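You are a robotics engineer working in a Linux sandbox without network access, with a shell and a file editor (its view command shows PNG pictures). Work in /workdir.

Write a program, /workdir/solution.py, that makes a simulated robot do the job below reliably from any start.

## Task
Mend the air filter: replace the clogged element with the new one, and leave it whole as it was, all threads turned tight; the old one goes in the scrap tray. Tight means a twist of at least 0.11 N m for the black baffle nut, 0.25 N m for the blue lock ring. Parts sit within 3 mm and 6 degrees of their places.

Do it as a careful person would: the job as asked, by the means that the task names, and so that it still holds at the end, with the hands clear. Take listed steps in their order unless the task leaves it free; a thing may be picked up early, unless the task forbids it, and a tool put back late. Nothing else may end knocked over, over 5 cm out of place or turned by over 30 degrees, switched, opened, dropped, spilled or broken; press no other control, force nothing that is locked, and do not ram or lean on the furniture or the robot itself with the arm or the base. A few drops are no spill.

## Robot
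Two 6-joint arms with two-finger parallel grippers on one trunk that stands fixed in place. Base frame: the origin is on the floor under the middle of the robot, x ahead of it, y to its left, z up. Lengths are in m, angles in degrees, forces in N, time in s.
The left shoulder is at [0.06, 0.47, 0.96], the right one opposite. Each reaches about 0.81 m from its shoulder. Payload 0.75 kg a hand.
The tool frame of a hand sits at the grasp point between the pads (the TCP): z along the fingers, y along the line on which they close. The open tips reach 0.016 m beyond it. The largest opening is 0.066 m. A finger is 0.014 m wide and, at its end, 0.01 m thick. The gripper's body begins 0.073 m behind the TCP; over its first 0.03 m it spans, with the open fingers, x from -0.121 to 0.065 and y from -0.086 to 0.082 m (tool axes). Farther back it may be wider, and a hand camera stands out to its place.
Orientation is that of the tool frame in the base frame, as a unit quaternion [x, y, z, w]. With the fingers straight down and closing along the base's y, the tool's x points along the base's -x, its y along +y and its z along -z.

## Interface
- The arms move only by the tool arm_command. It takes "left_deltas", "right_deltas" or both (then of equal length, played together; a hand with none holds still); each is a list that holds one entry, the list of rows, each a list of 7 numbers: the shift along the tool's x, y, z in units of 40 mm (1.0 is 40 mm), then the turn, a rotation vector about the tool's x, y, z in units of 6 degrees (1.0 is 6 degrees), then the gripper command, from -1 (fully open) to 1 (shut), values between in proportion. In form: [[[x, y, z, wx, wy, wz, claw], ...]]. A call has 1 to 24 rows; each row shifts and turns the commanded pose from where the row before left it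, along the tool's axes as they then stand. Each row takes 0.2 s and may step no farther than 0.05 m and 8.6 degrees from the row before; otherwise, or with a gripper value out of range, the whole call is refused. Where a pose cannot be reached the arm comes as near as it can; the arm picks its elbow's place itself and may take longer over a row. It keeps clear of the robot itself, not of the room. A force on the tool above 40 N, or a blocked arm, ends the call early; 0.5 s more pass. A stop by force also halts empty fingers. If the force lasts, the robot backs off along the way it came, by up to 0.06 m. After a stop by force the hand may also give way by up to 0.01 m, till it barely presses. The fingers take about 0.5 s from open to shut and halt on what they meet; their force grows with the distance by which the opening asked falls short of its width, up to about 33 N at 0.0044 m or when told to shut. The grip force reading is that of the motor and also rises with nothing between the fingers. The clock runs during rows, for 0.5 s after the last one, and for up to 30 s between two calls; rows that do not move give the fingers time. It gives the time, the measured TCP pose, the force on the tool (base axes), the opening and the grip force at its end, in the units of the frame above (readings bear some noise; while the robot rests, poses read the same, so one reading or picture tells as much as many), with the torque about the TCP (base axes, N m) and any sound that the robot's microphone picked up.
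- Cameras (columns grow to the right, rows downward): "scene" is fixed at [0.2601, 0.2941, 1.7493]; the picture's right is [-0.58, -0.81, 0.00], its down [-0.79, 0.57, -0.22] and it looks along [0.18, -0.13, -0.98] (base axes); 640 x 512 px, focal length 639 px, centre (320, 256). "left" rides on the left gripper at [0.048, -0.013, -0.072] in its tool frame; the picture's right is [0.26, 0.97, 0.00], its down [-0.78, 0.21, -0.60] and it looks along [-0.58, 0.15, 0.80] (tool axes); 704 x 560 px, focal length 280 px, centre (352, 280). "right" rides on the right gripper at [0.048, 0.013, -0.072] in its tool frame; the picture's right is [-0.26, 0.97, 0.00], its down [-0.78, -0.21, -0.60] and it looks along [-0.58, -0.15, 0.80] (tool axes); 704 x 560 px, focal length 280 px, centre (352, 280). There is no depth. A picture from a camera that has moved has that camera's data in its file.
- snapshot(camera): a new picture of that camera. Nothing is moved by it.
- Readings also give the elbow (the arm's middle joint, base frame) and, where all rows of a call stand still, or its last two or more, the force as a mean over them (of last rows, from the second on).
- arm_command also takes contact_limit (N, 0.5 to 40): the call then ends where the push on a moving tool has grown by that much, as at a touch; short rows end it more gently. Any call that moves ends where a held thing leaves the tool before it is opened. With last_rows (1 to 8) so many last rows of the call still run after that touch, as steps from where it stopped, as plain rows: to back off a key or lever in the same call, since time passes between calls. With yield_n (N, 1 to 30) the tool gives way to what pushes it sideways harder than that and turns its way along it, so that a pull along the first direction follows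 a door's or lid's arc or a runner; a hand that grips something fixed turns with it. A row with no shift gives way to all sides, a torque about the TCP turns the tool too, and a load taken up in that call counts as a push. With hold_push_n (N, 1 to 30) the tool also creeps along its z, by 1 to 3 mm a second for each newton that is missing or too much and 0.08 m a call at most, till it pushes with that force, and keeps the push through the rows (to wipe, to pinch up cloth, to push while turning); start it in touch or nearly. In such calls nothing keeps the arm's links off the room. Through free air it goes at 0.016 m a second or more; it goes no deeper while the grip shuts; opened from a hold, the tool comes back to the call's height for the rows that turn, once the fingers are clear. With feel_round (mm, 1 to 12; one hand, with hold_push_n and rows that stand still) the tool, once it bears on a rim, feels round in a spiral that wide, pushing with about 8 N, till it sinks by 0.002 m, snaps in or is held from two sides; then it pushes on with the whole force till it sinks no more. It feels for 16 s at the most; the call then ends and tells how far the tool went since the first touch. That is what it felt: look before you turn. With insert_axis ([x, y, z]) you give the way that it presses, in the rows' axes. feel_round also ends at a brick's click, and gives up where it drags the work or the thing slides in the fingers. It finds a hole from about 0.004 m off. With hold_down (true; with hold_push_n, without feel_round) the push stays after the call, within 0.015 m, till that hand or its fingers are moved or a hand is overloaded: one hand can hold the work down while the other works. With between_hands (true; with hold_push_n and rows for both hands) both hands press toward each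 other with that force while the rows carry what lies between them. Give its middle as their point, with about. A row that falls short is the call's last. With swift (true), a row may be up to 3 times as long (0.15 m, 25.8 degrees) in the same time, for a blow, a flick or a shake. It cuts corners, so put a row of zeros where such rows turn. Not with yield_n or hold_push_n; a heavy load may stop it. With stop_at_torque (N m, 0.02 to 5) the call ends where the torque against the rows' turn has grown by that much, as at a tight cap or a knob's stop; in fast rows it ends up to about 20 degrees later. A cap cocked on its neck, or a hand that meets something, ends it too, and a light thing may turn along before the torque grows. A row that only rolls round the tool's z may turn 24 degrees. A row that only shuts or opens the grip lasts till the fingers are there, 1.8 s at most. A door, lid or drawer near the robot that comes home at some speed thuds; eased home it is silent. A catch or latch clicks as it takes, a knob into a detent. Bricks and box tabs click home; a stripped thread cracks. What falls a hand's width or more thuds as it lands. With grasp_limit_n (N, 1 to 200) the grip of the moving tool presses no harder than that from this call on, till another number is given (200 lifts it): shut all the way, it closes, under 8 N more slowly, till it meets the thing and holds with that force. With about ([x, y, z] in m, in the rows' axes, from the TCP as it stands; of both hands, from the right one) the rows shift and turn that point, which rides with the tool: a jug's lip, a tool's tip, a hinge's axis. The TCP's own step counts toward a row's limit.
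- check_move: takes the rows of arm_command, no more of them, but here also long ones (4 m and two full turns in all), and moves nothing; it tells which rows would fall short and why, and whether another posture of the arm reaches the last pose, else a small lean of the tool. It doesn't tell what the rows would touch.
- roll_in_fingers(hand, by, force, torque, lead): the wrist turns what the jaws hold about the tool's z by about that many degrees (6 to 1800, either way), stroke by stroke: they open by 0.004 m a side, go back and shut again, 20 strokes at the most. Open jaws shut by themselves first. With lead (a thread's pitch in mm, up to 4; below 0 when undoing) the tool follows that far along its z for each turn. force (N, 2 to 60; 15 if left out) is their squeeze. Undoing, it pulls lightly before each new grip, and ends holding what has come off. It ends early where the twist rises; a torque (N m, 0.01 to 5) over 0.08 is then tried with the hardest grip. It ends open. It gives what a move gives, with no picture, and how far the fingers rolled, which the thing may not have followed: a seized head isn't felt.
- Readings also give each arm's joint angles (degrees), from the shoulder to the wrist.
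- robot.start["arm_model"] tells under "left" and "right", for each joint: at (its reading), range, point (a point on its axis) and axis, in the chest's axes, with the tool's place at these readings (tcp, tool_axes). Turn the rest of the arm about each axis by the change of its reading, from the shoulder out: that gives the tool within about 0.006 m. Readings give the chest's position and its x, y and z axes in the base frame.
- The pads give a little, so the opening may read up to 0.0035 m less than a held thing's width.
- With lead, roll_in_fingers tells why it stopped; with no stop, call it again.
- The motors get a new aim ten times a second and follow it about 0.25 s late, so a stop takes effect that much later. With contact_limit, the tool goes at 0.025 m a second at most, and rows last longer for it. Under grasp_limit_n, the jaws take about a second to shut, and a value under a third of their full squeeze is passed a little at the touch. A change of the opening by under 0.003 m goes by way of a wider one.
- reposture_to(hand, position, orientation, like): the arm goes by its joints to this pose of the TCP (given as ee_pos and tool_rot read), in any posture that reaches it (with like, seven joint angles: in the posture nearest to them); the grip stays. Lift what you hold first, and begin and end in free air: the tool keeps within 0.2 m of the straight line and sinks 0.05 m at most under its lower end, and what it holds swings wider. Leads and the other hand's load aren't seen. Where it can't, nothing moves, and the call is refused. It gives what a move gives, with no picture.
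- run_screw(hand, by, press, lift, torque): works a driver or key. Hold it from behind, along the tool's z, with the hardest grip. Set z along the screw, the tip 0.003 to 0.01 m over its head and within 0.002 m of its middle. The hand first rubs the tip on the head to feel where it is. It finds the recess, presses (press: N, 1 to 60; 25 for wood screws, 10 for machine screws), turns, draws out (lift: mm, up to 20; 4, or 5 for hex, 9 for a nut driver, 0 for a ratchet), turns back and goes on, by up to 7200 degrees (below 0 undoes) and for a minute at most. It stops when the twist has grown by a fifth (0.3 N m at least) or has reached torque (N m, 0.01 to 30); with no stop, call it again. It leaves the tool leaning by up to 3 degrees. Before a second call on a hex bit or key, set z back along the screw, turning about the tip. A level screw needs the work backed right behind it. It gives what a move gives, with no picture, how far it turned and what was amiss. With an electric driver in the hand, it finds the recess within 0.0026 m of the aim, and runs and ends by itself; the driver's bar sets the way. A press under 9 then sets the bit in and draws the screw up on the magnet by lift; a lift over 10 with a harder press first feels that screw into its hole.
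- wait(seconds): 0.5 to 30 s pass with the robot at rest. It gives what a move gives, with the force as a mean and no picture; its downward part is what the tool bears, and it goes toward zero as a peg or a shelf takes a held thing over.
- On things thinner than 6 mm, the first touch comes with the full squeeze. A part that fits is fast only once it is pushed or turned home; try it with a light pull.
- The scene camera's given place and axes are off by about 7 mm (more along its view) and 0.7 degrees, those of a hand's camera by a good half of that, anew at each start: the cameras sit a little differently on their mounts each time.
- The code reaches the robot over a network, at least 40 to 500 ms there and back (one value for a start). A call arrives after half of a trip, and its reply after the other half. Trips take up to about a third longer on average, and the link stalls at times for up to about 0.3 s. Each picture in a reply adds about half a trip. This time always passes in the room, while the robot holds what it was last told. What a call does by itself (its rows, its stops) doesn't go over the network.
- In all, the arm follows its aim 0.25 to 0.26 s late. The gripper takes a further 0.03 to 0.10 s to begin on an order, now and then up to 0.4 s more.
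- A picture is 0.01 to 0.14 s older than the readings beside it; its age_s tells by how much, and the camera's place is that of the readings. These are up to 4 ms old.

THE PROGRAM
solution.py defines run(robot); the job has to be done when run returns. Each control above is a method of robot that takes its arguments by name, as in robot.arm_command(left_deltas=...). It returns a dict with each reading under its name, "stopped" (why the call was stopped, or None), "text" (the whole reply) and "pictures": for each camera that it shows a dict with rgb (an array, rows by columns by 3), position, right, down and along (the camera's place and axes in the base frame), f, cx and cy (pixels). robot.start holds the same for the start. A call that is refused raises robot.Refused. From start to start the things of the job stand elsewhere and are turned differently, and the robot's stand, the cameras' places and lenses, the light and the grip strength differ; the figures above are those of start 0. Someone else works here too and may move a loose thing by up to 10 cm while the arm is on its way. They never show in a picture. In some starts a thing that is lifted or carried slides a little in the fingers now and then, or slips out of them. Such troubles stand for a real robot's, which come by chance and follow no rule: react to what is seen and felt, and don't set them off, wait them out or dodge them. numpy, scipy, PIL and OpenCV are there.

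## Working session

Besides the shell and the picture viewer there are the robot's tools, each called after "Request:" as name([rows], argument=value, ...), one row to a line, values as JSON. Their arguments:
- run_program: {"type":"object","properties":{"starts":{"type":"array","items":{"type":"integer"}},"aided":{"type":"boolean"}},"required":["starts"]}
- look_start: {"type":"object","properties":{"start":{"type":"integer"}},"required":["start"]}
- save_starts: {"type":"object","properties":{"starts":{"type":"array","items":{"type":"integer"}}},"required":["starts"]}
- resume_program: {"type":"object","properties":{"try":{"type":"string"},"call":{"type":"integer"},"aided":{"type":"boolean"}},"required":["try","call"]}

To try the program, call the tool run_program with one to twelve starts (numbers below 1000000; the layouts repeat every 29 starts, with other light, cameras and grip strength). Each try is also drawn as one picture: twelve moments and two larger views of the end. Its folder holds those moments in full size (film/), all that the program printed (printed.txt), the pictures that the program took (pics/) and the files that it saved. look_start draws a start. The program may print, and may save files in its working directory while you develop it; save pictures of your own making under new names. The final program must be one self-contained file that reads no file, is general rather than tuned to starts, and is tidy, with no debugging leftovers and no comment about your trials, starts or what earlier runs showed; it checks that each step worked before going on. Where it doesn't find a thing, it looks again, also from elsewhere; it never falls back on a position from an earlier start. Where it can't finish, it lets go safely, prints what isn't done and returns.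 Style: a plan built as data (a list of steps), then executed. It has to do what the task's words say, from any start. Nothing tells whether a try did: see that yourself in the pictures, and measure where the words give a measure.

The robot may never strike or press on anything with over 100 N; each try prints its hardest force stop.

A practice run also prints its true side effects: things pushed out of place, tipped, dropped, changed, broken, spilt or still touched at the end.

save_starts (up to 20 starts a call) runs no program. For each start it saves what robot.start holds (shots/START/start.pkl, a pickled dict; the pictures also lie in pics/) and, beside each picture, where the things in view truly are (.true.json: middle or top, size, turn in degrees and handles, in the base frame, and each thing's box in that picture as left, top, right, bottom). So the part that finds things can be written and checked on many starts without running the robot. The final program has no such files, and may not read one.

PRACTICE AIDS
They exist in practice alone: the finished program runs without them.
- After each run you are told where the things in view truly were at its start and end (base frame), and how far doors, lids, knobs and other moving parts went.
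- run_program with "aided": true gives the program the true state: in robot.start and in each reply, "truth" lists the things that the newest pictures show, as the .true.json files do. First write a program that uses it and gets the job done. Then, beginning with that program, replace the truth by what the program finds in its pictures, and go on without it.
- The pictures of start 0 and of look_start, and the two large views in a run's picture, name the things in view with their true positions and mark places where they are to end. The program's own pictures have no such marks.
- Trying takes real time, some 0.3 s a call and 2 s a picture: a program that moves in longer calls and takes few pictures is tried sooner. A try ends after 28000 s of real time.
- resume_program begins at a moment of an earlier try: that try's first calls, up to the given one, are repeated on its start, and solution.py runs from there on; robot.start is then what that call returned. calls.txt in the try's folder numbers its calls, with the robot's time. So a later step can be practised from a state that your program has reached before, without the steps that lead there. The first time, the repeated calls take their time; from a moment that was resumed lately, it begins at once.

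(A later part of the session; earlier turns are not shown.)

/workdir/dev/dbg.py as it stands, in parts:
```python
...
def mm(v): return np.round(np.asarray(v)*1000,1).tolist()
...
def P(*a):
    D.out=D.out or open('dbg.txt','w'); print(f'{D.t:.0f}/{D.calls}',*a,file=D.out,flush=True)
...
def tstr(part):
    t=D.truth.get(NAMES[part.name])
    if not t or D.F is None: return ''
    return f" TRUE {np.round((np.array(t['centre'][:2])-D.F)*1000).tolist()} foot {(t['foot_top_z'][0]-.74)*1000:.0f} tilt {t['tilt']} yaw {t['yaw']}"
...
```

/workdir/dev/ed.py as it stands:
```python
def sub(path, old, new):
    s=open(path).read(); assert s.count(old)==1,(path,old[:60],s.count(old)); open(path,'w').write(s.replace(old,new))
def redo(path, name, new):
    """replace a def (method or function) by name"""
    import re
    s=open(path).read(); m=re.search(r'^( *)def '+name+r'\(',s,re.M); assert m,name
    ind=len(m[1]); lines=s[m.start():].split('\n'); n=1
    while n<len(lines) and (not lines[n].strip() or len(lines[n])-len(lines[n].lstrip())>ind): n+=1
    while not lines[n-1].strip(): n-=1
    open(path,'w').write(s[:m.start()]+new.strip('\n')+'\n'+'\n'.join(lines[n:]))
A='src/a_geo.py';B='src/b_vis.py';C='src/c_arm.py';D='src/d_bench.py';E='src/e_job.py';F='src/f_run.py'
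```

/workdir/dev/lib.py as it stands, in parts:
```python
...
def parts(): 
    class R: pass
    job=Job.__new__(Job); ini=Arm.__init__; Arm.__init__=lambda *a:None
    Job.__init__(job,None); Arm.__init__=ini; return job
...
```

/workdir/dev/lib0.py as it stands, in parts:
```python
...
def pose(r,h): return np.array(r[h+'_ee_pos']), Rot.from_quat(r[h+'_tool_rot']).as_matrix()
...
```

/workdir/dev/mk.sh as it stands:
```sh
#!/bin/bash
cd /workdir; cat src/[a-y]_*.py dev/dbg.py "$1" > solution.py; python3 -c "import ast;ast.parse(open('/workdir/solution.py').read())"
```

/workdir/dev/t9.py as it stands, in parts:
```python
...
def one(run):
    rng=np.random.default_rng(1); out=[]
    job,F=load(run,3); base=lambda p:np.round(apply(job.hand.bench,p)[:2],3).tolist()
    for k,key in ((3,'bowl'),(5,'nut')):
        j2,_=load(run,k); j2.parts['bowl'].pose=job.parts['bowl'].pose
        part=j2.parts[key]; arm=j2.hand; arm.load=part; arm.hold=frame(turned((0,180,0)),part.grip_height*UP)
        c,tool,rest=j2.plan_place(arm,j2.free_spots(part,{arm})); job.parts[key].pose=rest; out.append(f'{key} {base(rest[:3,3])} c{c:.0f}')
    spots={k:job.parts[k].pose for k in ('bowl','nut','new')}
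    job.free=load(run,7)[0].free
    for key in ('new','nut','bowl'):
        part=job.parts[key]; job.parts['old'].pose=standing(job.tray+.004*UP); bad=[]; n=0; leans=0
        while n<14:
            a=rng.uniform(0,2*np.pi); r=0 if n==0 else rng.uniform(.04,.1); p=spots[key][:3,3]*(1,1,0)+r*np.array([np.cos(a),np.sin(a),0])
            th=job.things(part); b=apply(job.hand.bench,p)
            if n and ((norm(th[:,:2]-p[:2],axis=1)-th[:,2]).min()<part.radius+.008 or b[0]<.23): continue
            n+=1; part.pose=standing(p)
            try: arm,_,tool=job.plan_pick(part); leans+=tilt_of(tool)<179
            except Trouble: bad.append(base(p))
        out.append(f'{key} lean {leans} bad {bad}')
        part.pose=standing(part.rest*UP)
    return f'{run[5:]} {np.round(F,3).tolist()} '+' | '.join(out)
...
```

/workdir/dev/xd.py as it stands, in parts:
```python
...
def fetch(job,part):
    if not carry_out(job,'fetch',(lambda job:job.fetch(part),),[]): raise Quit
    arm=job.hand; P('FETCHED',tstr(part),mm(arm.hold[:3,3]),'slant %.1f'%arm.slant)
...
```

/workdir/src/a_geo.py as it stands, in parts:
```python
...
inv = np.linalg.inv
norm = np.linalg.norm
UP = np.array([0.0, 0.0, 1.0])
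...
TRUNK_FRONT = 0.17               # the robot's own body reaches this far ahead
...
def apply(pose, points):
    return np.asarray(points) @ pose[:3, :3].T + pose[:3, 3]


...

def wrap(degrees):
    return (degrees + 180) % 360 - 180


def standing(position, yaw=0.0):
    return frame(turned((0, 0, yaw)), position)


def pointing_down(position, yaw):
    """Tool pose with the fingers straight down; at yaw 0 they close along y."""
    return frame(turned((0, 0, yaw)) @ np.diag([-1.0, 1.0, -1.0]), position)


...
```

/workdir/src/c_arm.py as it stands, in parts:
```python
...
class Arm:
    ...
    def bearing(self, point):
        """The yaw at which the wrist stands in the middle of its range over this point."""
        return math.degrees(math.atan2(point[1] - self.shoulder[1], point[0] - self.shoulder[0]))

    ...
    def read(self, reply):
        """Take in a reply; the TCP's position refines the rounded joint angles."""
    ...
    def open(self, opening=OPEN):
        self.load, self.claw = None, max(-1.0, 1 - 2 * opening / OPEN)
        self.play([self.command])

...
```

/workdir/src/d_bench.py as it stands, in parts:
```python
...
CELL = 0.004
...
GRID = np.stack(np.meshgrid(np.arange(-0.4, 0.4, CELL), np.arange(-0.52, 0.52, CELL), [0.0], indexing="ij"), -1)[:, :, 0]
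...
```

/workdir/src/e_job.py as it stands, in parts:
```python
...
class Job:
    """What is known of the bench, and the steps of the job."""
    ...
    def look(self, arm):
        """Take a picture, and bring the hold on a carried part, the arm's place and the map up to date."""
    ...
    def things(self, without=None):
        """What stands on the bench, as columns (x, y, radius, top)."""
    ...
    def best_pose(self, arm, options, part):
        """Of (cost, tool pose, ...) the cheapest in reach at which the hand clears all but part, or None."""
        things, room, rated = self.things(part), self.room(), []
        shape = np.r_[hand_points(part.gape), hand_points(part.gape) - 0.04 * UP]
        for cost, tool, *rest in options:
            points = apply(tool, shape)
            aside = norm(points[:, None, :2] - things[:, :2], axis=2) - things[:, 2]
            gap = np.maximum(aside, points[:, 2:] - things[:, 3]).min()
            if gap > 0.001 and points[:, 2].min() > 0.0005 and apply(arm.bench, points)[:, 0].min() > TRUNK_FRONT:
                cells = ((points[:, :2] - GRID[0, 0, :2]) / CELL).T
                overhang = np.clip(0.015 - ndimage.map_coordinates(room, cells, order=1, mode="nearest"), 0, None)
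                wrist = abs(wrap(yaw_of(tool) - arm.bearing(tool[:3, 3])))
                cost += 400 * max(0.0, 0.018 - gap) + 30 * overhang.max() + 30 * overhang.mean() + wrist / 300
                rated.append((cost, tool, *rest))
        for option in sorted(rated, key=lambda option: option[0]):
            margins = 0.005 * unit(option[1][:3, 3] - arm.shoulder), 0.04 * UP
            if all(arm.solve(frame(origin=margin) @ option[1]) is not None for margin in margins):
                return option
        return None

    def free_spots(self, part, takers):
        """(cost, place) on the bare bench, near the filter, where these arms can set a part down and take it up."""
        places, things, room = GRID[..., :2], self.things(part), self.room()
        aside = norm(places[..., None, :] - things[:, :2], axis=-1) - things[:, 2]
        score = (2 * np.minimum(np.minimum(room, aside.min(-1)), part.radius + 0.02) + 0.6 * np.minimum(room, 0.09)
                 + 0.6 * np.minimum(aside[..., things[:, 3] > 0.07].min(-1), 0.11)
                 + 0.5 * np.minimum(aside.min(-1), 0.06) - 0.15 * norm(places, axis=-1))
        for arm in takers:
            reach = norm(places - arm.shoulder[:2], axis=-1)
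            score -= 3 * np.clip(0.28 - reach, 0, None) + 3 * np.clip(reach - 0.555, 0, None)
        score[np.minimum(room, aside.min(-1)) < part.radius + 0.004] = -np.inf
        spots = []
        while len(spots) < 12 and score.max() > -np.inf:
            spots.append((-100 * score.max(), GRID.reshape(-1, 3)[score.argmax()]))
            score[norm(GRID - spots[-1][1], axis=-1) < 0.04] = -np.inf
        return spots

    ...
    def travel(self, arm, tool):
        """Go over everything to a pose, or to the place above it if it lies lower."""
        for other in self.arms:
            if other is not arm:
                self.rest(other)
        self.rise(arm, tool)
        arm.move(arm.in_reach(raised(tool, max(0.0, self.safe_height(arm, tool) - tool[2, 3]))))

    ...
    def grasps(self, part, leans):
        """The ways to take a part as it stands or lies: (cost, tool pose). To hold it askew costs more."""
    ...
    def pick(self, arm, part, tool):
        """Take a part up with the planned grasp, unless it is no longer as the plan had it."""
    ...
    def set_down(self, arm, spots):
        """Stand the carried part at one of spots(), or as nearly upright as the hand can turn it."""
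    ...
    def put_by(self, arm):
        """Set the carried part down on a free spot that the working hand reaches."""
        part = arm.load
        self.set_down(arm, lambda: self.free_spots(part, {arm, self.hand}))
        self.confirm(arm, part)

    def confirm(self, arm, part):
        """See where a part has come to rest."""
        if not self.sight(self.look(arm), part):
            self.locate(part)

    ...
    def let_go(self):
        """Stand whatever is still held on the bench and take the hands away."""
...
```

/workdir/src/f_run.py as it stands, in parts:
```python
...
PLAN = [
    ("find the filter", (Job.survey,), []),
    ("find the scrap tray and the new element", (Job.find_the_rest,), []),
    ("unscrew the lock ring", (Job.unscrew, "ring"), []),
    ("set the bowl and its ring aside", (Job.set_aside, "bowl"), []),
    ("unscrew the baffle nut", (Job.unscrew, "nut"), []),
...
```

```bash
cd /workdir; python3 - <<'EOF'
exec(open('dev/ed.py').read())
sub(E,'''            if gap > 0.001 and points[:, 2].min() > 0.0005 and apply(arm.bench, points)[:, 0].min() > TRUNK_FRONT:
''','''            if gap > 0.001 and points[:, 2].min() > 0.0005:
                gap = min(gap, apply(arm.bench, points)[:, 0].min() - TRUNK_FRONT)
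''')
sub(E,'''            score -= 3 * np.clip(0.28 - reach, 0, None) + 3 * np.clip(reach - 0.555, 0, None)
''','''            score -= 3 * excess(0.28, reach) + 3 * excess(reach, 0.555) + 0.3 / len(takers) ** 2 * excess(reach, 0.47)
        score -= 1.5 * excess(TRUNK_FRONT + 0.12, apply(self.hand.bench, GRID)[..., 0])
''')
sub(E,"overhang = np.clip(0.015 - ndimage.map_coordinates(room, cells, order=1, mode=\"nearest\"), 0, None)","overhang = excess(0.015, ndimage.map_coordinates(room, cells, order=1, mode=\"nearest\"))")
sub(E,"cost += 400 * max(0.0, 0.018 - gap) +","cost += 400 * excess(0.018, gap) +")
sub(A,'''def wrap(degrees):''','''def excess(value, limit):
    return np.maximum(value - limit, 0.0)


def wrap(degrees):''')
EOF
sed -i 's/while n<14/while n<int(sys.argv[1])/' dev/t9.py; time OMP_NUM_THREADS=1 python3 dev/t9.py 6
```

```text
024_start120 [0.415, 0.08] bowl [0.338, 0.207] c-23 | nut [0.392, 0.335] c-18 | new lean 0 bad [] | nut lean 0 bad [] | bowl lean 0 bad []
024_start121 [0.415, 0.08] bowl [0.494, 0.293] c-21 | nut [0.353, 0.367] c-17 | new lean 0 bad [] | nut lean 0 bad [] | bowl lean 0 bad []
024_start122 [0.415, 0.08] bowl [0.334, 0.205] c-23 | nut [0.345, 0.345] c-18 | new lean 0 bad [] | nut lean 0 bad [] | bowl lean 0 bad []
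024_start123 [0.365, 0.13] bowl [0.464, 0.236] c-23 | nut [0.296, 0.258] c-19 | new lean 0 bad [] | nut lean 0 bad [] | bowl lean 0 bad []
024_start124 [0.415, 0.08] bowl [0.338, 0.205] c-23 | nut [0.449, 0.29] c-18 | new lean 0 bad [] | nut lean 0 bad [] | bowl lean 0 bad []
024_start125 [0.415, 0.13] bowl [0.483, 0.277] c-22 | nut [0.34, 0.246] c-18 | new lean 0 bad [] | nut lean 0 bad [] | bowl lean 0 bad []
024_start126 [0.315, 0.08] bowl [0.298, 0.237] c-23 | nut [0.449, 0.207] c-19 | new lean 2 bad [] | nut lean 0 bad [] | bowl lean 0 bad []
024_start127 [0.415, 0.18] bowl [0.341, 0.312] c-23 | nut [0.329, 0.08] c-19 | new lean 0 bad [] | nut lean 0 bad [] | bowl lean 0 bad []
024_start129 [0.365, 0.08] bowl [0.449, 0.204] c-23 | nut [0.289, 0.211] c-19 | new lean 1 bad [] | nut lean 0 bad [] | bowl lean 0 bad []
024_start131 [0.415, 0.08] bowl [0.337, 0.188] c-22 | nut [0.502, 0.37] c-17 | new lean 0 bad [] | nut lean 0 bad [] | bowl lean 0 bad []
024_start132 [0.415, 0.13] bowl [0.47, 0.248] c-23 | nut [0.422, 0.379] c-18 | new lean 0 bad [] | nut lean 0 bad [] | bowl lean 0 bad []
024_start133 [0.465, 0.08] bowl [0.398, 0.214] c-23 | nut [0.392, 0.354] c-17 | new lean 2 bad [] | nut lean 0 bad [] | bowl lean 0 bad []
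026_start200 [0.365, 0.13] bowl [0.292, 0.259] c-23 | nut [0.484, 0.164] c-18 | new lean 5 bad [] | nut lean 1 bad [] | bowl lean 0 bad []
026_start201 [0.465, 0.08] bowl [0.366, 0.176] c-21 | nut [0.543, 0.22] c-17 | new lean 1 bad [] | nut lean 1 bad [] | bowl lean 0 bad []
026_start202 [0.465, 0.13] bowl [0.518, 0.271] c-21 | nut [0.522, 0.411] c-18 | new lean 0 bad [] | nut lean 0 bad [] | bowl lean 0 bad []
026_start203 [0.515, 0.13] bowl [0.431, 0.242] c-22 | nut [0.432, 0.466] c-17 | new lean 1 bad [] | nut lean 0 bad [] | bowl lean 0 bad []
026_start204 [0.415, 0.08] bowl [0.51, 0.334] c-21 | nut [0.307, 0.145] c-16 | new lean 3 bad [] | nut lean 0 bad [] | bowl lean 0 bad []
026_start205 [0.465, 0.08] bowl [0.498, 0.216] c-21 | nut [0.553, 0.344] c-16 | new lean 0 bad [] | nut lean 1 bad [] | bowl lean 0 bad []
026_start206 [0.465, 0.13] bowl [0.485, 0.272] c-23 | nut [0.357, 0.216] c-18 | new lean 0 bad [] | nut lean 0 bad [] | bowl lean 0 bad []
026_start207 [0.415, 0.08] bowl [0.343, 0.211] c-23 | nut [0.393, 0.344] c-18 | new lean 0 bad [] | nut lean 0 bad [] | bowl lean 0 bad []
026_start208 [0.415, 0.08] bowl [0.491, 0.283] c-21 | nut [0.351, 0.36] c-17 | new lean 0 bad [] | nut lean 0 bad [] | bowl lean 0 bad []
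026_start209 [0.415, 0.08] bowl [0.339, 0.207] c-23 | nut [0.345, 0.348] c-18 | new lean 0 bad [] | nut lean 0 bad [] | bowl lean 0 bad []
026_start210 [0.365, 0.13] bowl [0.46, 0.225] c-23 | nut [0.293, 0.252] c-19 | new lean 0 bad [] | nut lean 0 bad [] | bowl lean 0 bad []
026_start211 [0.415, 0.08] bowl [0.341, 0.207] c-23 | nut [0.453, 0.291] c-18 | new lean 0 bad [] | nut lean 0 bad [] | bowl lean 0 bad []
real	1m24.568s
user	2m40.214s
sys	0m5.728s
```

```bash
cd /workdir; python3 - <<'EOF'
exec(open('dev/ed.py').read())
sub(E,"0.3 / len(takers) ** 2 * excess","0.3 * excess")
EOF
cat dev/xd.py > dev/x7.py; cat >> dev/x7.py <<'EOF'

def displace(job,part,home,rng):
    for n in range(150):
        a=rng.uniform(0,2*np.pi); p=home[:3,3]*(1,1,0)+rng.uniform(.05,.1)*np.array([np.cos(a),np.sin(a),0])
        th=job.things(part); gap=(norm(th[:,:2]-p[:2],axis=1)-th[:,2]).min()-part.radius
        room=ndimage.map_coordinates(job.room(),((p[:2]-GRID[0,0,:2])/CELL)[:,None],order=1,mode='nearest')[0]-part.radius
        reach=min(norm((p-arm.shoulder)[:2]) for arm in job.arms)
        if gap<.008 or room<.012 or apply(job.hand.bench,p)[0]<.225: continue
        if min(gap,room-.015,.585-reach)>.025 and n<40: continue
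        for arm in job.arms:
            if norm((p-arm.shoulder)[:2])>.66 or norm((part.pose[:3,3]-arm.shoulder)[:2])>.66: continue
            for lean in (0,25,-25):
                o=job.best_pose(arm,job.grasps(part,[lean]),part)
                if not o: continue
                hold=inv(o[1])@part.pose
                q=job.best_pose(arm,[(0,standing(p,y)@inv(hold)) for y in range(0,360,15)],part)
                if not q or q[0]>6: continue
                job.pick(arm,part,o[1])
                if not arm.load: return False
                job.set_down(arm,lambda:[(0,p)]); job.look(arm)
                P('MOVED',part.name,'home',mm(home[:2,3]),'gap %.0f room %.0f reach %.0f'%(gap*1e3,room*1e3,reach*1e3),tstr(part)); return True
    return False
def exp(job):
    for step in PLAN0[2:7]: assert carry_out(job,*step)
    rng=np.random.default_rng(int(abs(job.tray).sum()*1e6)); homes={k:p.pose for k,p in job.parts.items()}
    try:
        for key in ('new','nut','new','nut','bowl','new','nut'):
            part=job.parts[key]
            try:
                if not displace(job,part,homes[key],rng): P('NOMOVE',key); continue
            except Trouble as e:
                P('HARNESS',e); job.blocked[:]=False; carry_out(job,'recover',(Job.recover,),[]); job.let_go(); continue
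            job.blocked[:]=False
            job.travel(job.hand,pointing_down(.17*UP,job.hand.bearing((0,0))))
            part.pose=homes[key]; fetch(job,part)
            job.put_by(job.hand)
            if key=='nut': homes[key]=part.pose
            if key=='new' and norm(part.pose[:2,3]-homes[key][:2,3])>.1 and norm((homes[key][:3,3]-job.hand.shoulder)[:2])>.56:
                fetch(job,part); job.set_down(job.hand,lambda:job.free_spots(part,job.arms)); job.confirm(job.hand,part)
    except Quit: P('QUIT')
Job.exp=exp; PLAN0=PLAN[:]
PLAN[2:]=[('exp',(exp,),[])]
_co=carry_out
def carry_out(job,words,*a):
    if words!='exp': return _co(job,words,*a)
    try: a[0][0](job)
    except Trouble as e: P('EXP ENDED',e)
    return True
EOF
dev/mk.sh dev/x7.py
```

```text
(no output)
```

Request:
run_program(starts=[302,200,204,211,305,309,133,300,303,307], aided=true)

```text
start 302: the program ran to its end; ended at 681 s after 407 calls; force stops 2, the hardest at 40 N; side effects: filter baffle is still touched; picture: runs/029_start302/film.png
truly, at the start (base frame, m): yellow swirl ring middle [0.315, 0.08, 0.796], turned -90.0 degrees; new element middle [0.407, 0.06, 0.755], turned 43.0 degrees; clear filter bowl middle [0.315, 0.08, 0.831], turned -90.0 degrees; black baffle nut middle [0.315, 0.08, 0.836], turned -90.0 degrees; blue lock ring middle [0.315, 0.08, 0.797], turned -90.0 degrees; clogged element middle [0.315, 0.08, 0.814], turned -90.0 degrees; filter scrap top [0.376, 0.272, 0.744], turned -70.0 degrees; scrap tray middle [0.376, 0.272, 0.754], turned -70.0 degrees; leaflet middle [0.642, -0.049, 0.873], turned -108.0 degrees
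truly, at the end (base frame, m): yellow swirl ring middle [0.315, 0.08, 0.796], turned -89.0 degrees; new element middle [0.499, 0.327, 0.755], turned 14.0 degrees; clear filter bowl middle [0.435, 0.131, 0.779], turned -75.0 degrees; black baffle nut middle [0.334, 0.389, 0.748], turned 129.0 degrees; blue lock ring middle [0.435, 0.132, 0.748], turned -27.0 degrees; clogged element middle [0.377, 0.27, 0.759], turned -45.0 degrees; filter scrap top [0.376, 0.272, 0.744], turned -70.0 degrees; scrap tray middle [0.376, 0.272, 0.754], turned -70.0 degrees; blue abrasive flap middle [0.345, -0.494, 0.766], turned 0.0 degrees; red abrasive flap middle [0.409, -0.494, 0.766], turned 0.0 degrees; green abrasive flap middle [0.281, -0.494, 0.766], turned 0.0 degrees; red abrasive flap middle [0.345, -0.54, 0.766], turned 0.0 degrees; blue abrasive flap middle [0.409, -0.54, 0.766], turned 0.0 degrees; blue abrasive flap middle [0.281, -0.54, 0.766], turned 0.0 degrees; cream flap holder middle [0.345, -0.54, 0.747], turned -90.0 degrees; green abrasive flap middle [0.345, -0.586, 0.766], turned 0.0 degrees
The filter is mended and the clogged element is in the scrap tray.

start 200: the program ran to its end; ended at 1091 s after 639 calls; force stops 0; side effects: none; picture: runs/029_start200/film.png
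truly, at the start (base frame, m): yellow swirl ring middle [0.365, 0.13, 0.796], turned -90.0 degrees; new element middle [0.485, 0.077, 0.755], turned 78.0 degrees; clear filter bowl middle [0.365, 0.13, 0.831], turned -90.0 degrees; black baffle nut middle [0.365, 0.13, 0.836], turned -90.0 degrees; blue lock ring middle [0.365, 0.13, 0.797], turned -90.0 degrees; clogged element middle [0.365, 0.13, 0.814], turned -90.0 degrees; filter scrap top [0.434, 0.325, 0.744], turned -76.0 degrees; scrap tray middle [0.434, 0.325, 0.754], turned -76.0 degrees; leaflet middle [0.674, 0.022, 0.873], turned -101.0 degrees
truly, at the end (base frame, m): yellow swirl ring middle [0.365, 0.13, 0.796], turned -89.0 degrees; new element middle [0.3, -0.006, 0.755], turned 150.0 degrees; clear filter bowl middle [0.29, 0.262, 0.779], turned -74.0 degrees; black baffle nut middle [0.492, 0.165, 0.747], turned -171.0 degrees; blue lock ring middle [0.29, 0.261, 0.748], turned 4.0 degrees; scrap tray middle [0.434, 0.325, 0.754], turned -76.0 degrees; leaflet middle [0.674, 0.022, 0.873], turned -101.0 degrees; green abrasive flap middle [0.331, -0.444, 0.766], turned 0.0 degrees; blue abrasive flap middle [0.395, -0.444, 0.766], turned 0.0 degrees; blue abrasive flap middle [0.331, -0.49, 0.766], turned 0.0 degrees; red abrasive flap middle [0.395, -0.49, 0.766], turned 0.0 degrees; red abrasive flap middle [0.459, -0.444, 0.766], turned 0.0 degrees; red abrasive flap middle [0.331, -0.536, 0.766], turned 0.0 degrees; green abrasive flap middle [0.395, -0.536, 0.766], turned 0.0 degrees; blue abrasive flap middle [0.459, -0.49, 0.766], turned 0.0 degrees; cream flap holder middle [0.395, -0.49, 0.747], turned -90.0 degrees
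The filter is mended and the clogged element is in the scrap tray.

start 204: the program ran to its end; ended at 1892 s after 832 calls; force stops 0; side effects: none; picture: runs/029_start204/film.png
truly, at the start (base frame, m): yellow swirl ring middle [0.415, 0.08, 0.796], turned -90.0 degrees; new element middle [0.521, -0.148, 0.755], turned -175.0 degrees; clear filter bowl middle [0.415, 0.08, 0.831], turned -90.0 degrees; black baffle nut middle [0.415, 0.08, 0.836], turned -90.0 degrees; blue lock ring middle [0.415, 0.08, 0.797], turned -90.0 degrees; clogged element middle [0.415, 0.08, 0.814], turned -90.0 degrees; filter scrap top [0.378, 0.295, 0.744], turned -73.0 degrees; scrap tray middle [0.378, 0.295, 0.754], turned -73.0 degrees; leaflet middle [0.659, 0.03, 0.873], turned -89.0 degrees
truly, at the end (base frame, m): yellow swirl ring middle [0.415, 0.08, 0.796], turned -90.0 degrees; new element middle [0.316, -0.018, 0.755], turned 45.0 degrees; clear filter bowl middle [0.482, 0.204, 0.779], turned 135.0 degrees; black baffle nut middle [0.508, 0.336, 0.747], turned -28.0 degrees; blue lock ring middle [0.481, 0.204, 0.748], turned -175.0 degrees; clogged element middle [0.379, 0.295, 0.759], turned -45.0 degrees; scrap tray middle [0.378, 0.295, 0.754], turned -73.0 degrees; green abrasive flap middle [0.381, -0.494, 0.766], turned 0.0 degrees; blue abrasive flap middle [0.445, -0.494, 0.766], turned 0.0 degrees; blue abrasive flap middle [0.381, -0.54, 0.766], turned 0.0 degrees; red abrasive flap middle [0.445, -0.54, 0.766], turned 0.0 degrees; red abrasive flap middle [0.381, -0.586, 0.766], turned 0.0 degrees; red abrasive flap middle [0.509, -0.494, 0.766], turned 0.0 degrees; cream flap holder middle [0.445, -0.54, 0.747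], turned -90.0 degrees; green abrasive flap middle [0.445, -0.586, 0.766], turned 0.0 degrees; blue abrasive flap middle [0.509, -0.54, 0.766], turned 0.0 degrees
The filter is mended and the clogged element is in the scrap tray.

start 211: the program ran to its end; ended at 750 s after 384 calls; force stops 0; side effects: none; picture: runs/029_start211/film.png
truly, at the start (base frame, m): yellow swirl ring middle [0.415, 0.08, 0.796], turned -90.0 degrees; new element middle [0.354, -0.076, 0.755], turned -37.0 degrees; clear filter bowl middle [0.415, 0.08, 0.831], turned -90.0 degrees; black baffle nut middle [0.415, 0.08, 0.836], turned -90.0 degrees; blue lock ring middle [0.415, 0.08, 0.797], turned -90.0 degrees; clogged element middle [0.415, 0.08, 0.814], turned -90.0 degrees; filter scrap top [0.331, 0.371, 0.744], turned -89.0 degrees; scrap tray middle [0.331, 0.371, 0.754], turned -89.0 degrees; leaflet middle [0.631, 0.037, 0.873], turned -72.0 degrees
truly, at the end (base frame, m): yellow swirl ring middle [0.415, 0.08, 0.796], turned -90.0 degrees; new element middle [0.313, -0.019, 0.755], turned -78.0 degrees; clear filter bowl middle [0.34, 0.205, 0.779], turned -45.0 degrees; black baffle nut middle [0.442, 0.334, 0.747], turned -57.0 degrees; blue lock ring middle [0.34, 0.206, 0.748], turned 15.0 degrees; clogged element middle [0.333, 0.37, 0.759], turned -29.0 degrees; scrap tray middle [0.331, 0.371, 0.754], turned -89.0 degrees; green abrasive flap middle [0.381, -0.494, 0.766], turned 0.0 degrees; blue abrasive flap middle [0.445, -0.494, 0.766], turned 0.0 degrees; blue abrasive flap middle [0.381, -0.54, 0.766], turned 0.0 degrees; red abrasive flap middle [0.445, -0.54, 0.766], turned 0.0 degrees; leaflet middle [0.631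, 0.037, 0.873], turned -72.0 degrees; red abrasive flap middle [0.509, -0.494, 0.766], turned 0.0 degrees; red abrasive flap middle [0.381, -0.586, 0.766], turned 0.0 degrees; cream flap holder middle [0.445, -0.54, 0.747], turned -90.0 degrees; green abrasive flap middle [0.445, -0.586, 0.766], turned 0.0 degrees
Trying to fetch: neither hand can reach the baffle nut.
Trying to fetch: neither hand can reach the baffle nut.
Trying to fetch: neither hand can reach the baffle nut.
Trying to fetch: neither hand can reach the baffle nut.
Trying to fetch: neither hand can reach the baffle nut.
The filter is mended and the clogged element is in the scrap tray.

start 305: the program ran to its end; ended at 1196 s after 609 calls; force stops 0; side effects: none; picture: runs/029_start305/film.png
truly, at the start (base frame, m): yellow swirl ring middle [0.415, 0.08, 0.796], turned -90.0 degrees; new element middle [0.453, 0.252, 0.755], turned 78.0 degrees; clear filter bowl middle [0.415, 0.08, 0.831], turned -90.0 degrees; black baffle nut middle [0.415, 0.08, 0.836], turned -90.0 degrees; blue lock ring middle [0.415, 0.08, 0.797], turned -90.0 degrees; clogged element middle [0.415, 0.08, 0.814], turned -90.0 degrees; filter scrap top [0.345, 0.321, 0.744], turned -118.0 degrees; scrap tray middle [0.345, 0.321, 0.754], turned -118.0 degrees; leaflet middle [0.647, 0.088, 0.873], turned -82.0 degrees
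truly, at the end (base frame, m): yellow swirl ring middle [0.415, 0.08, 0.796], turned -90.0 degrees; new element middle [0.476, 0.23, 0.755], turned 59.0 degrees; clear filter bowl middle [0.337, 0.188, 0.779], turned 31.0 degrees; black baffle nut middle [0.522, 0.251, 0.747], turned -122.0 degrees; blue lock ring middle [0.336, 0.189, 0.748], turned 82.0 degrees; clogged element middle [0.349, 0.322, 0.759], turned -75.0 degrees; filter scrap top [0.345, 0.32, 0.744], turned -118.0 degrees; scrap tray middle [0.345, 0.32, 0.754], turned -118.0 degrees; green abrasive flap middle [0.381, -0.494, 0.766], turned 0.0 degrees; blue abrasive flap middle [0.445, -0.494, 0.766], turned 0.0 degrees; blue abrasive flap middle [0.381, -0.54, 0.766], turned 0.0 degrees; red abrasive flap middle [0.445, -0.54, 0.766], turned 0.0 degrees; red abrasive flap middle [0.509, -0.494, 0.766], turned 0.0 degrees; red abrasive flap middle [0.381, -0.586, 0.766], turned 0.0 degrees; cream flap holder middle [0.445, -0.54, 0.747], turned -90.0 degrees; green abrasive flap middle [0.445, -0.586, 0.766], turned 0.0 degrees
Trying to fetch: neither hand can reach the baffle nut.
Trying to fetch: neither hand can reach the baffle nut.
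Trying to fetch: neither hand can reach the baffle nut.
Trying to fetch: neither hand can reach the baffle nut.
Trying to fetch: neither hand can reach the baffle nut.
The filter is mended and the clogged element is in the scrap tray.

start 309: the program ran to its end; ended at 1293 s after 751 calls; force stops 0; side effects: none; picture: runs/029_start309/film.png
truly, at the start (base frame, m): yellow swirl ring middle [0.415, 0.08, 0.796], turned -90.0 degrees; new element middle [0.385, -0.173, 0.755], turned -164.0 degrees; clear filter bowl middle [0.415, 0.08, 0.831], turned -90.0 degrees; black baffle nut middle [0.415, 0.08, 0.836], turned -90.0 degrees; blue lock ring middle [0.415, 0.08, 0.797], turned -90.0 degrees; clogged element middle [0.415, 0.08, 0.814], turned -90.0 degrees; filter scrap top [0.371, 0.308, 0.744], turned -124.0 degrees; scrap tray middle [0.371, 0.308, 0.754], turned -124.0 degrees; leaflet middle [0.642, 0.086, 0.873], turned -93.0 degrees
truly, at the end (base frame, m): yellow swirl ring middle [0.415, 0.08, 0.796], turned -90.0 degrees; new element middle [0.32, -0.023, 0.755], turned 154.0 degrees; clear filter bowl middle [0.457, 0.217, 0.779], turned -91.0 degrees; black baffle nut middle [0.32, 0.184, 0.747], turned -27.0 degrees; blue lock ring middle [0.456, 0.217, 0.748], turned -39.0 degrees; scrap tray middle [0.372, 0.308, 0.754], turned -125.0 degrees; green abrasive flap middle [0.381, -0.494, 0.766], turned 0.0 degrees; blue abrasive flap middle [0.445, -0.494, 0.766], turned 0.0 degrees; blue abrasive flap middle [0.381, -0.54, 0.766], turned 0.0 degrees; red abrasive flap middle [0.445, -0.54, 0.766], turned 0.0 degrees; red abrasive flap middle [0.509, -0.494, 0.766], turned 0.0 degrees; red abrasive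 flap middle [0.381, -0.586, 0.766], turned 0.0 degrees; cream flap holder middle [0.445, -0.54, 0.747], turned -90.0 degrees; green abrasive flap middle [0.445, -0.586, 0.766], turned 0.0 degrees; leaflet middle [0.642, 0.086, 0.873], turned -93.0 degrees; blue abrasive flap middle [0.509, -0.54, 0.766], turned 0.0 degrees
The filter is mended and the clogged element is in the scrap tray.

start 133: the program ran to its end; ended at 1693 s after 869 calls; force stops 0; side effects: none; picture: runs/029_start133/film.png
truly, at the start (base frame, m): new element middle [0.485, -0.096, 0.755], turned -11.0 degrees; clear filter bowl middle [0.465, 0.08, 0.831], turned -90.0 degrees; black baffle nut middle [0.465, 0.08, 0.836], turned -90.0 degrees; blue lock ring middle [0.465, 0.08, 0.797], turned -90.0 degrees; clogged element middle [0.465, 0.08, 0.814], turned -90.0 degrees; filter scrap top [0.516, 0.344, 0.744], turned -72.0 degrees; scrap tray middle [0.516, 0.344, 0.754], turned -72.0 degrees
truly, at the end (base frame, m): yellow swirl ring middle [0.465, 0.08, 0.796], turned -88.0 degrees; new element middle [0.35, 0.006, 0.755], turned -135.0 degrees; clear filter bowl middle [0.391, 0.207, 0.779], turned -76.0 degrees; black baffle nut middle [0.384, 0.346, 0.747], turned 143.0 degrees; blue lock ring middle [0.39, 0.206, 0.748], turned -24.0 degrees; clogged element middle [0.516, 0.34, 0.759], turned -61.0 degrees; filter scrap top [0.516, 0.344, 0.744], turned -72.0 degrees; scrap tray middle [0.516, 0.344, 0.754], turned -72.0 degrees; green abrasive flap middle [0.431, -0.494, 0.766], turned 0.0 degrees; blue abrasive flap middle [0.431, -0.54, 0.766], turned 0.0 degrees; blue abrasive flap middle [0.495, -0.494, 0.766], turned 0.0 degrees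; red abrasive flap middle [0.495, -0.54, 0.766], turned 0.0 degrees; red abrasive flap middle [0.431, -0.586, 0.766], turned 0.0 degrees; cream flap holder middle [0.495, -0.54, 0.747], turned -90.0 degrees; red abrasive flap middle [0.559, -0.494, 0.766], turned 0.0 degrees; green abrasive flap middle [0.495, -0.586, 0.766], turned 0.0 degrees
The filter is mended and the clogged element is in the scrap tray.

start 300: the program ran to its end; ended at 954 s after 586 calls; force stops 0; side effects: none; picture: runs/029_start300/film.png
truly, at the start (base frame, m): yellow swirl ring middle [0.315, 0.08, 0.796], turned -90.0 degrees; new element middle [0.377, 0.183, 0.755], turned -170.0 degrees; clear filter bowl middle [0.315, 0.08, 0.831], turned -90.0 degrees; black baffle nut middle [0.315, 0.08, 0.836], turned -90.0 degrees; blue lock ring middle [0.315, 0.08, 0.797], turned -90.0 degrees; clogged element middle [0.315, 0.08, 0.814], turned -90.0 degrees; filter scrap top [0.397, 0.345, 0.744], turned -78.0 degrees; scrap tray middle [0.397, 0.345, 0.754], turned -78.0 degrees; leaflet middle [0.657, 0.056, 0.873], turned -84.0 degrees
truly, at the end (base frame, m): yellow swirl ring middle [0.315, 0.08, 0.796], turned -89.0 degrees; new element middle [0.46, 0.228, 0.755], turned -105.0 degrees; clear filter bowl middle [0.308, 0.234, 0.779], turned -59.0 degrees; black baffle nut middle [0.428, 0.165, 0.747], turned 20.0 degrees; blue lock ring middle [0.307, 0.234, 0.748], turned 13.0 degrees; scrap tray middle [0.397, 0.345, 0.754], turned -78.0 degrees; leaflet middle [0.657, 0.056, 0.873], turned -84.0 degrees; blue abrasive flap middle [0.345, -0.494, 0.766], turned 0.0 degrees; red abrasive flap middle [0.409, -0.494, 0.766], turned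 0.0 degrees; green abrasive flap middle [0.281, -0.494, 0.766], turned 0.0 degrees; red abrasive flap middle [0.345, -0.54, 0.766], turned 0.0 degrees; blue abrasive flap middle [0.409, -0.54, 0.766], turned 0.0 degrees; blue abrasive flap middle [0.281, -0.54, 0.766], turned 0.0 degrees; cream flap holder middle [0.345, -0.54, 0.747], turned -90.0 degrees; green abrasive flap middle [0.345, -0.586, 0.766], turned 0.0 degrees; green abrasive flap middle [0.409, -0.586, 0.766], turned 0.0 degrees
The filter is mended and the clogged element is in the scrap tray.

start 303: the program ran to its end; ended at 1560 s after 770 calls; force stops 0; side effects: none; picture: runs/029_start303/film.png
truly, at the start (base frame, m): yellow swirl ring middle [0.365, 0.08, 0.796], turned -90.0 degrees; new element middle [0.292, -0.081, 0.755], turned -171.0 degrees; clear filter bowl middle [0.365, 0.08, 0.831], turned -90.0 degrees; black baffle nut middle [0.365, 0.08, 0.836], turned -90.0 degrees; blue lock ring middle [0.365, 0.08, 0.797], turned -90.0 degrees; clogged element middle [0.365, 0.08, 0.814], turned -90.0 degrees; filter scrap top [0.38, 0.316, 0.744], turned -121.0 degrees; scrap tray middle [0.38, 0.316, 0.754], turned -121.0 degrees
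truly, at the end (base frame, m): yellow swirl ring middle [0.365, 0.08, 0.796], turned -90.0 degrees; new element middle [0.279, -0.041, 0.755], turned 30.0 degrees; clear filter bowl middle [0.448, 0.2, 0.779], turned -75.0 degrees; black baffle nut middle [0.289, 0.204, 0.747], turned -99.0 degrees; blue lock ring middle [0.448, 0.2, 0.748], turned -12.0 degrees; clogged element middle [0.379, 0.315, 0.759], turned -75.0 degrees; filter scrap top [0.38, 0.316, 0.744], turned -121.0 degrees; scrap tray middle [0.38, 0.316, 0.754], turned -121.0 degrees; green abrasive flap middle [0.331, -0.494, 0.766], turned 0.0 degrees; blue abrasive flap middle [0.395, -0.494, 0.766], turned 0.0 degrees; red abrasive flap middle [0.459, -0.494, 0.766], turned 0.0 degrees; blue abrasive flap middle [0.331, -0.54, 0.766], turned 0.0 degrees; red abrasive flap middle [0.395, -0.54, 0.766], turned 0.0 degrees; blue abrasive flap middle [0.459, -0.54, 0.766], turned 0.0 degrees; cream flap holder middle [0.395, -0.54, 0.747], turned -90.0 degrees; red abrasive flap middle [0.331, -0.586, 0.766], turned 0.0 degrees
The filter is mended and the clogged element is in the scrap tray.

start 307: the program ran to its end; ended at 1253 s after 722 calls; force stops 0; side effects: none; picture: runs/029_start307/film.png
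truly, at the start (base frame, m): yellow swirl ring middle [0.465, 0.08, 0.796], turned -90.0 degrees; new element middle [0.485, -0.096, 0.755], turned -11.0 degrees; clear filter bowl middle [0.465, 0.08, 0.831], turned -90.0 degrees; black baffle nut middle [0.465, 0.08, 0.836], turned -90.0 degrees; blue lock ring middle [0.465, 0.08, 0.797], turned -90.0 degrees; clogged element middle [0.465, 0.08, 0.814], turned -90.0 degrees; filter scrap top [0.516, 0.344, 0.744], turned -72.0 degrees; scrap tray middle [0.516, 0.344, 0.754], turned -72.0 degrees; leaflet middle [0.734, 0.2, 0.873], turned -100.0 degrees
truly, at the end (base frame, m): yellow swirl ring middle [0.465, 0.08, 0.796], turned -90.0 degrees; new element middle [0.351, 0.002, 0.755], turned -58.0 degrees; clear filter bowl middle [0.391, 0.206, 0.779], turned -77.0 degrees; black baffle nut middle [0.381, 0.346, 0.747], turned 103.0 degrees; blue lock ring middle [0.39, 0.207, 0.748], turned -21.0 degrees; clogged element middle [0.519, 0.336, 0.759], turned -60.0 degrees; filter scrap top [0.516, 0.344, 0.744], turned -72.0 degrees; scrap tray middle [0.516, 0.344, 0.754], turned -72.0 degrees; green abrasive flap middle [0.431, -0.494, 0.766], turned 0.0 degrees; blue abrasive flap middle [0.431, -0.54, 0.766], turned 0.0 degrees; blue abrasive flap middle [0.495, -0.494, 0.766], turned 0.0 degrees; red abrasive flap middle [0.495, -0.54, 0.766], turned 0.0 degrees; red abrasive flap middle [0.431, -0.586, 0.766], turned 0.0 degrees; cream flap holder middle [0.495, -0.54, 0.747], turned -90.0 degrees; red abrasive flap middle [0.559, -0.494, 0.766], turned 0.0 degrees; green abrasive flap middle [0.495, -0.586, 0.766], turned 0.0 degrees
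The filter is mended and the clogged element is in the scrap tray.
```

```bash
cd /workdir; for d in runs/029*; do echo "== ${d:9} moved $(grep -c MOVED $d/dbg.txt) fetched $(grep -c FETCHED $d/dbg.txt)"; grep -E "HARNESS|NOMOVE|QUIT|EXP ENDED|TROUBLE|STOP|text" $d/dbg.txt | cut -c1-150 | head -7; done; grep -h MOVED runs/029_start{211,305}/dbg.txt | cut -c1-150
```

```text
== start133 moved 7 fetched 10
== start200 moved 5 fetched 7
385/225 TROUBLE in plan_place the left hand cannot set the new element down
385/225 HARNESS the left hand cannot set the new element down
840/492   STOP l [-69.4, 131.7, 180.6] lean 0.4 q6 -5.9 lag [0.5, 0.4, -0.4, -0.2, 0.3, -1.2] op 0.0 14.7 Tz -0.01 stopped in row 11 (left hand): the 
840/492 TROUBLE in move the bowl slipped out of the fingers
840/492 HARNESS the bowl slipped out of the fingers
== start204 moved 7 fetched 10
== start211 moved 2 fetched 2
749/384 QUIT
== start300 moved 7 fetched 7
== start302 moved 3 fetched 3
667/398   STOP l [-38.5, 234.8, 31.5] lean 1.1 q6 32.4 lag [0.5, 0.6, -0.5, 1.0, 0.0, -1.7] op 21.5 19.6 Tz -0.07 stopped in row 10 (left hand): the f
667/398 TROUBLE in move the left arm was stopped (stopped in row 10 (left hand): the force on the tool passed its limit at 40 N (the readings are from
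667/398 HARNESS the left arm was stopped (stopped in row 10 (left hand): the force on the tool passed its limit at 40 N (the readings are from after t
681/407   STOP l [10.8, 315.0, 32.4] lean 2.7 q6 0.5 lag [0.2, 0.3, -0.0, 0.4, 0.3, -0.6] op 21.4 19.9 Tz 0.05 stopped in row 9 (left hand): the force
681/407 TROUBLE in move the left arm was stopped (stopped in row 9 (left hand): the force on the tool passed its limit at 40 N (the readings are from 
681/407 EXP ENDED the left arm was stopped (stopped in row 9 (left hand): the force on the tool passed its limit at 40 N (the readings are from after 
== start303 moved 7 fetched 10
1043/512    text: left hand out of reach, approached as far as the arm can: row 2 (row 2: the arm would meet the robot's body; short by 0.003 m and 0.
== start305 moved 7 fetched 6
1195/609 QUIT
== start307 moved 6 fetched 8
425/241 TROUBLE in plan_place the right hand cannot set the new element down
425/241 HARNESS the right hand cannot set the new element down
== start309 moved 7 fetched 10
479/243 MOVED new element home [-60.1, -153.1] gap 128 room 36 reach 424  TRUE [-123.0, -199.0] foot 0 tilt 0 yaw -81.0
717/359 MOVED baffle nut home [38.3, 208.5] gap 25 room 129 reach 406  TRUE [27.0, 254.0] foot 0 tilt 0 yaw -57.0
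455/225 MOVED new element home [37.5, 169.1] gap 19 room 121 reach 437  TRUE [-9.0, 126.0] foot 0 tilt 0 yaw 123.0
558/276 MOVED baffle nut home [84.5, 285.4] gap 138 room 36 reach 539  TRUE [165.0, 260.0] foot 0 tilt 0 yaw -50.0
670/332 MOVED new element home [37.5, 169.1] gap 77 room 40 reach 524  TRUE [105.0, 146.0] foot 0 tilt 0 yaw -26.0
776/386 MOVED baffle nut home [74.1, 251.5] gap 95 room 27 reach 518  TRUE [136.0, 237.0] foot 0 tilt 0 yaw -153.0
899/451 MOVED bowl home [-87.2, 104.2] gap 14 room 18 reach 343  TRUE [-127.0, 138.0] foot 0 tilt 0 yaw 82.0
1030/521 MOVED new element home [37.5, 169.1] gap 39 room 27 reach 522  TRUE [119.0, 177.0] foot 0 tilt 0 yaw -40.0
1142/578 MOVED baffle nut home [69.6, 224.1] gap 24 room 37 reach 514  TRUE [107.0, 171.0] foot 0 tilt 0 yaw -122.0
```

```bash
cd /workdir; tail -n 14 runs/029_start211/dbg.txt | cut -c1-150 | head -9; tail -n 16 runs/029_start305/dbg.txt | cut -c1-150 | head -9; echo; tail -n 22 runs/029_start302/dbg.txt | cut -c1-200 | head -19; grep -B6 HARNESS runs/029_start307/dbg.txt | cut -c1-150
```

```text
728/364   #90 sight baffle nut True [27.3, 253.8, 8.5] tilt 180.0  TRUE [27.0, 254.0] foot 0 tilt 0 yaw -57.0
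728/364  pick baffle nut left False [38.3, 208.5, 23.3] yaw -105 lean 0
734/369   #91 sight baffle nut True [27.2, 253.6, 8.4] tilt 179.9  TRUE [27.0, 254.0] foot 0 tilt 0 yaw -57.0
734/369  recovered
739/374   #92 sight baffle nut True [27.3, 253.7, 8.4] tilt 179.9  TRUE [27.0, 254.0] foot 0 tilt 0 yaw -57.0
739/374  recovered
744/379   #93 sight baffle nut True [26.9, 253.6, 8.5] tilt 179.9  TRUE [27.0, 254.0] foot 0 tilt 0 yaw -57.0
744/379  recovered
749/384   #94 sight baffle nut True [27.1, 253.6, 8.1] tilt 179.8  TRUE [27.0, 254.0] foot 0 tilt 0 yaw -57.0
1166/587   #148 jump [0.8, 1.2, 1.5]
1166/587   #148 sight baffle nut False [69.6, 224.1, 1.6] tilt 0.5  TRUE [107.0, 171.0] foot 0 tilt 0 yaw -122.0
1170/589   #149 sight baffle nut True [109.5, 170.0, 10.8] tilt 179.9  TRUE [107.0, 171.0] foot 0 tilt 0 yaw -122.0
1170/589  pick baffle nut left False [69.5, 224.0, 22.6] yaw 30 lean 0
1177/594   #150 sight baffle nut True [113.0, 169.1, 6.8] tilt 179.7  TRUE [107.0, 171.0] foot 0 tilt 0 yaw -122.0
1177/594  recovered
1183/599   #151 sight baffle nut True [116.1, 166.0, 4.7] tilt 179.6  TRUE [107.0, 171.0] foot 0 tilt 0 yaw -122.0
1183/599  recovered
1189/604   #152 sight baffle nut True [118.2, 167.4, 2.9] tilt 179.5  TRUE [107.0, 171.0] foot 0 tilt 0 yaw -122.0

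639/381   #95 sight baffle nut True [8.0, 315.5, 4.4] tilt 1.2  TRUE [7.0, 314.0] foot 0 tilt 0 yaw 113.0
643/384   #96 sight baffle nut True [8.1, 315.8, 3.1] tilt 1.5  TRUE [7.0, 314.0] foot 0 tilt 0 yaw 113.0
653/390    shut l [7.8, 316.3, 23.0] lean 0.0 q6 1.7 lag [-0.1, -0.1, -0.0, -0.1, 0.2, 0.1] op 22.1 18.3 Tz 0.05 
656/392   #97 hold [-1.5, -0.1, 20.5] 1.7 s 1.00 at [11.0, 316.5, 33.9] tilt 2.3  TRUE [9.0, 315.0] foot 31 tilt 1 yaw 113.0
656/392  pick baffle nut left True [8.0, 316.3, 26.4] yaw -15 lean 0
656/392   place cost 0.6 [-40.5, 235.4, 0.0] tilt 0.0 yaw 0 lean 2
661/395   #98 hold [-1.5, -0.1, 20.4] 1.8 s 0.95 at [-38.5, 241.0, 124.4] tilt 1.1  TRUE [-39.0, 242.0] foot 120 tilt 2 yaw 128.0
661/395   #98 jump [-9.7, 9.0, 4.4]
664/397   #99 hold [-1.5, -0.1, 20.5] 1.6 s 0.79 at [-40.8, 235.9, 20.9] tilt 0.5  TRUE [-35.0, 230.0] foot 7 tilt 3 yaw 144.0
667/398   STOP l [-38.5, 234.8, 31.5] lean 1.1 q6 32.4 lag [0.5, 0.6, -0.5, 1.0, 0.0, -1.7] op 21.5 19.6 Tz -0.07 stopped in row 10 (left hand): the force on the tool passed its limit 
667/398 TROUBLE in move the left arm was stopped (stopped in row 10 (left hand): the force on the tool passed its limit at 40 N (the readings are from after the stop); the commanded pose is now the me
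667/398 HARNESS the left arm was stopped (stopped in row 10 (left hand): the force on the tool passed its limit at 40 N (the readings are from after the stop); the commanded pose is now the measured o
672/402  recovered
672/402   place cost -17.0 [8.0, 316.0, 0.0] tilt 0.0 yaw -15 lean 2
675/404   #100 hold [-1.2, -0.1, 18.3] 3.1 s 1.00 at [3.6, 315.8, 130.0] tilt 1.0  TRUE [15.0, 309.0] foot 120 tilt 2 yaw 129.0
679/406   #101 hold [-1.2, -0.0, 18.1] 3.3 s 1.00 at [5.1, 316.5, 19.0] tilt 0.5  TRUE [14.0, 310.0] foot 4 tilt 3 yaw 128.0
681/407   STOP l [10.8, 315.0, 32.4] lean 2.7 q6 0.5 lag [0.2, 0.3, -0.0, 0.4, 0.3, -0.6] op 21.4 19.9 Tz 0.05 stopped in row 9 (left hand): the force on the tool passed its limit a
681/407 TROUBLE in move the left arm was stopped (stopped in row 9 (left hand): the force on the tool passed its limit at 40 N (the readings are from after the stop); the commanded pose is now the mea
681/407 EXP ENDED the left arm was stopped (stopped in row 9 (left hand): the force on the tool passed its limit at 40 N (the readings are from after the stop); the commanded pose is now the measured 
414/233   #50 sight new element True [18.9, -176.0, 1.7] tilt 0.3  TRUE [20.0, -176.0] foot 0 tilt 0 yaw -11.0
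420/238   #51 sight new element True [19.1, -176.2, 1.6] tilt 0.4  TRUE [20.0, -176.0] foot 0 tilt 0 yaw -11.0
423/239    shut r [19.1, -175.6, 30.9] lean 0.1 q6 -0.4 lag [0.0, 0.0, 0.2, -0.1, -0.2, -0.1] op 23.9 17.7 Tz 0.03 
425/241   #52 hold [-1.0, -0.3, 31.2] 0.3 s 0.96 at [20.4, -174.7, 32.2] tilt 0.5  TRUE [20.0, -175.0] foot 33 tilt 0 yaw -11.0
425/241  pick new element right True [19.3, -175.2, 30.3] yaw 45 lean 0
425/241 TROUBLE in plan_place the right hand cannot set the new element down
425/241 HARNESS the right hand cannot set the new element down
```

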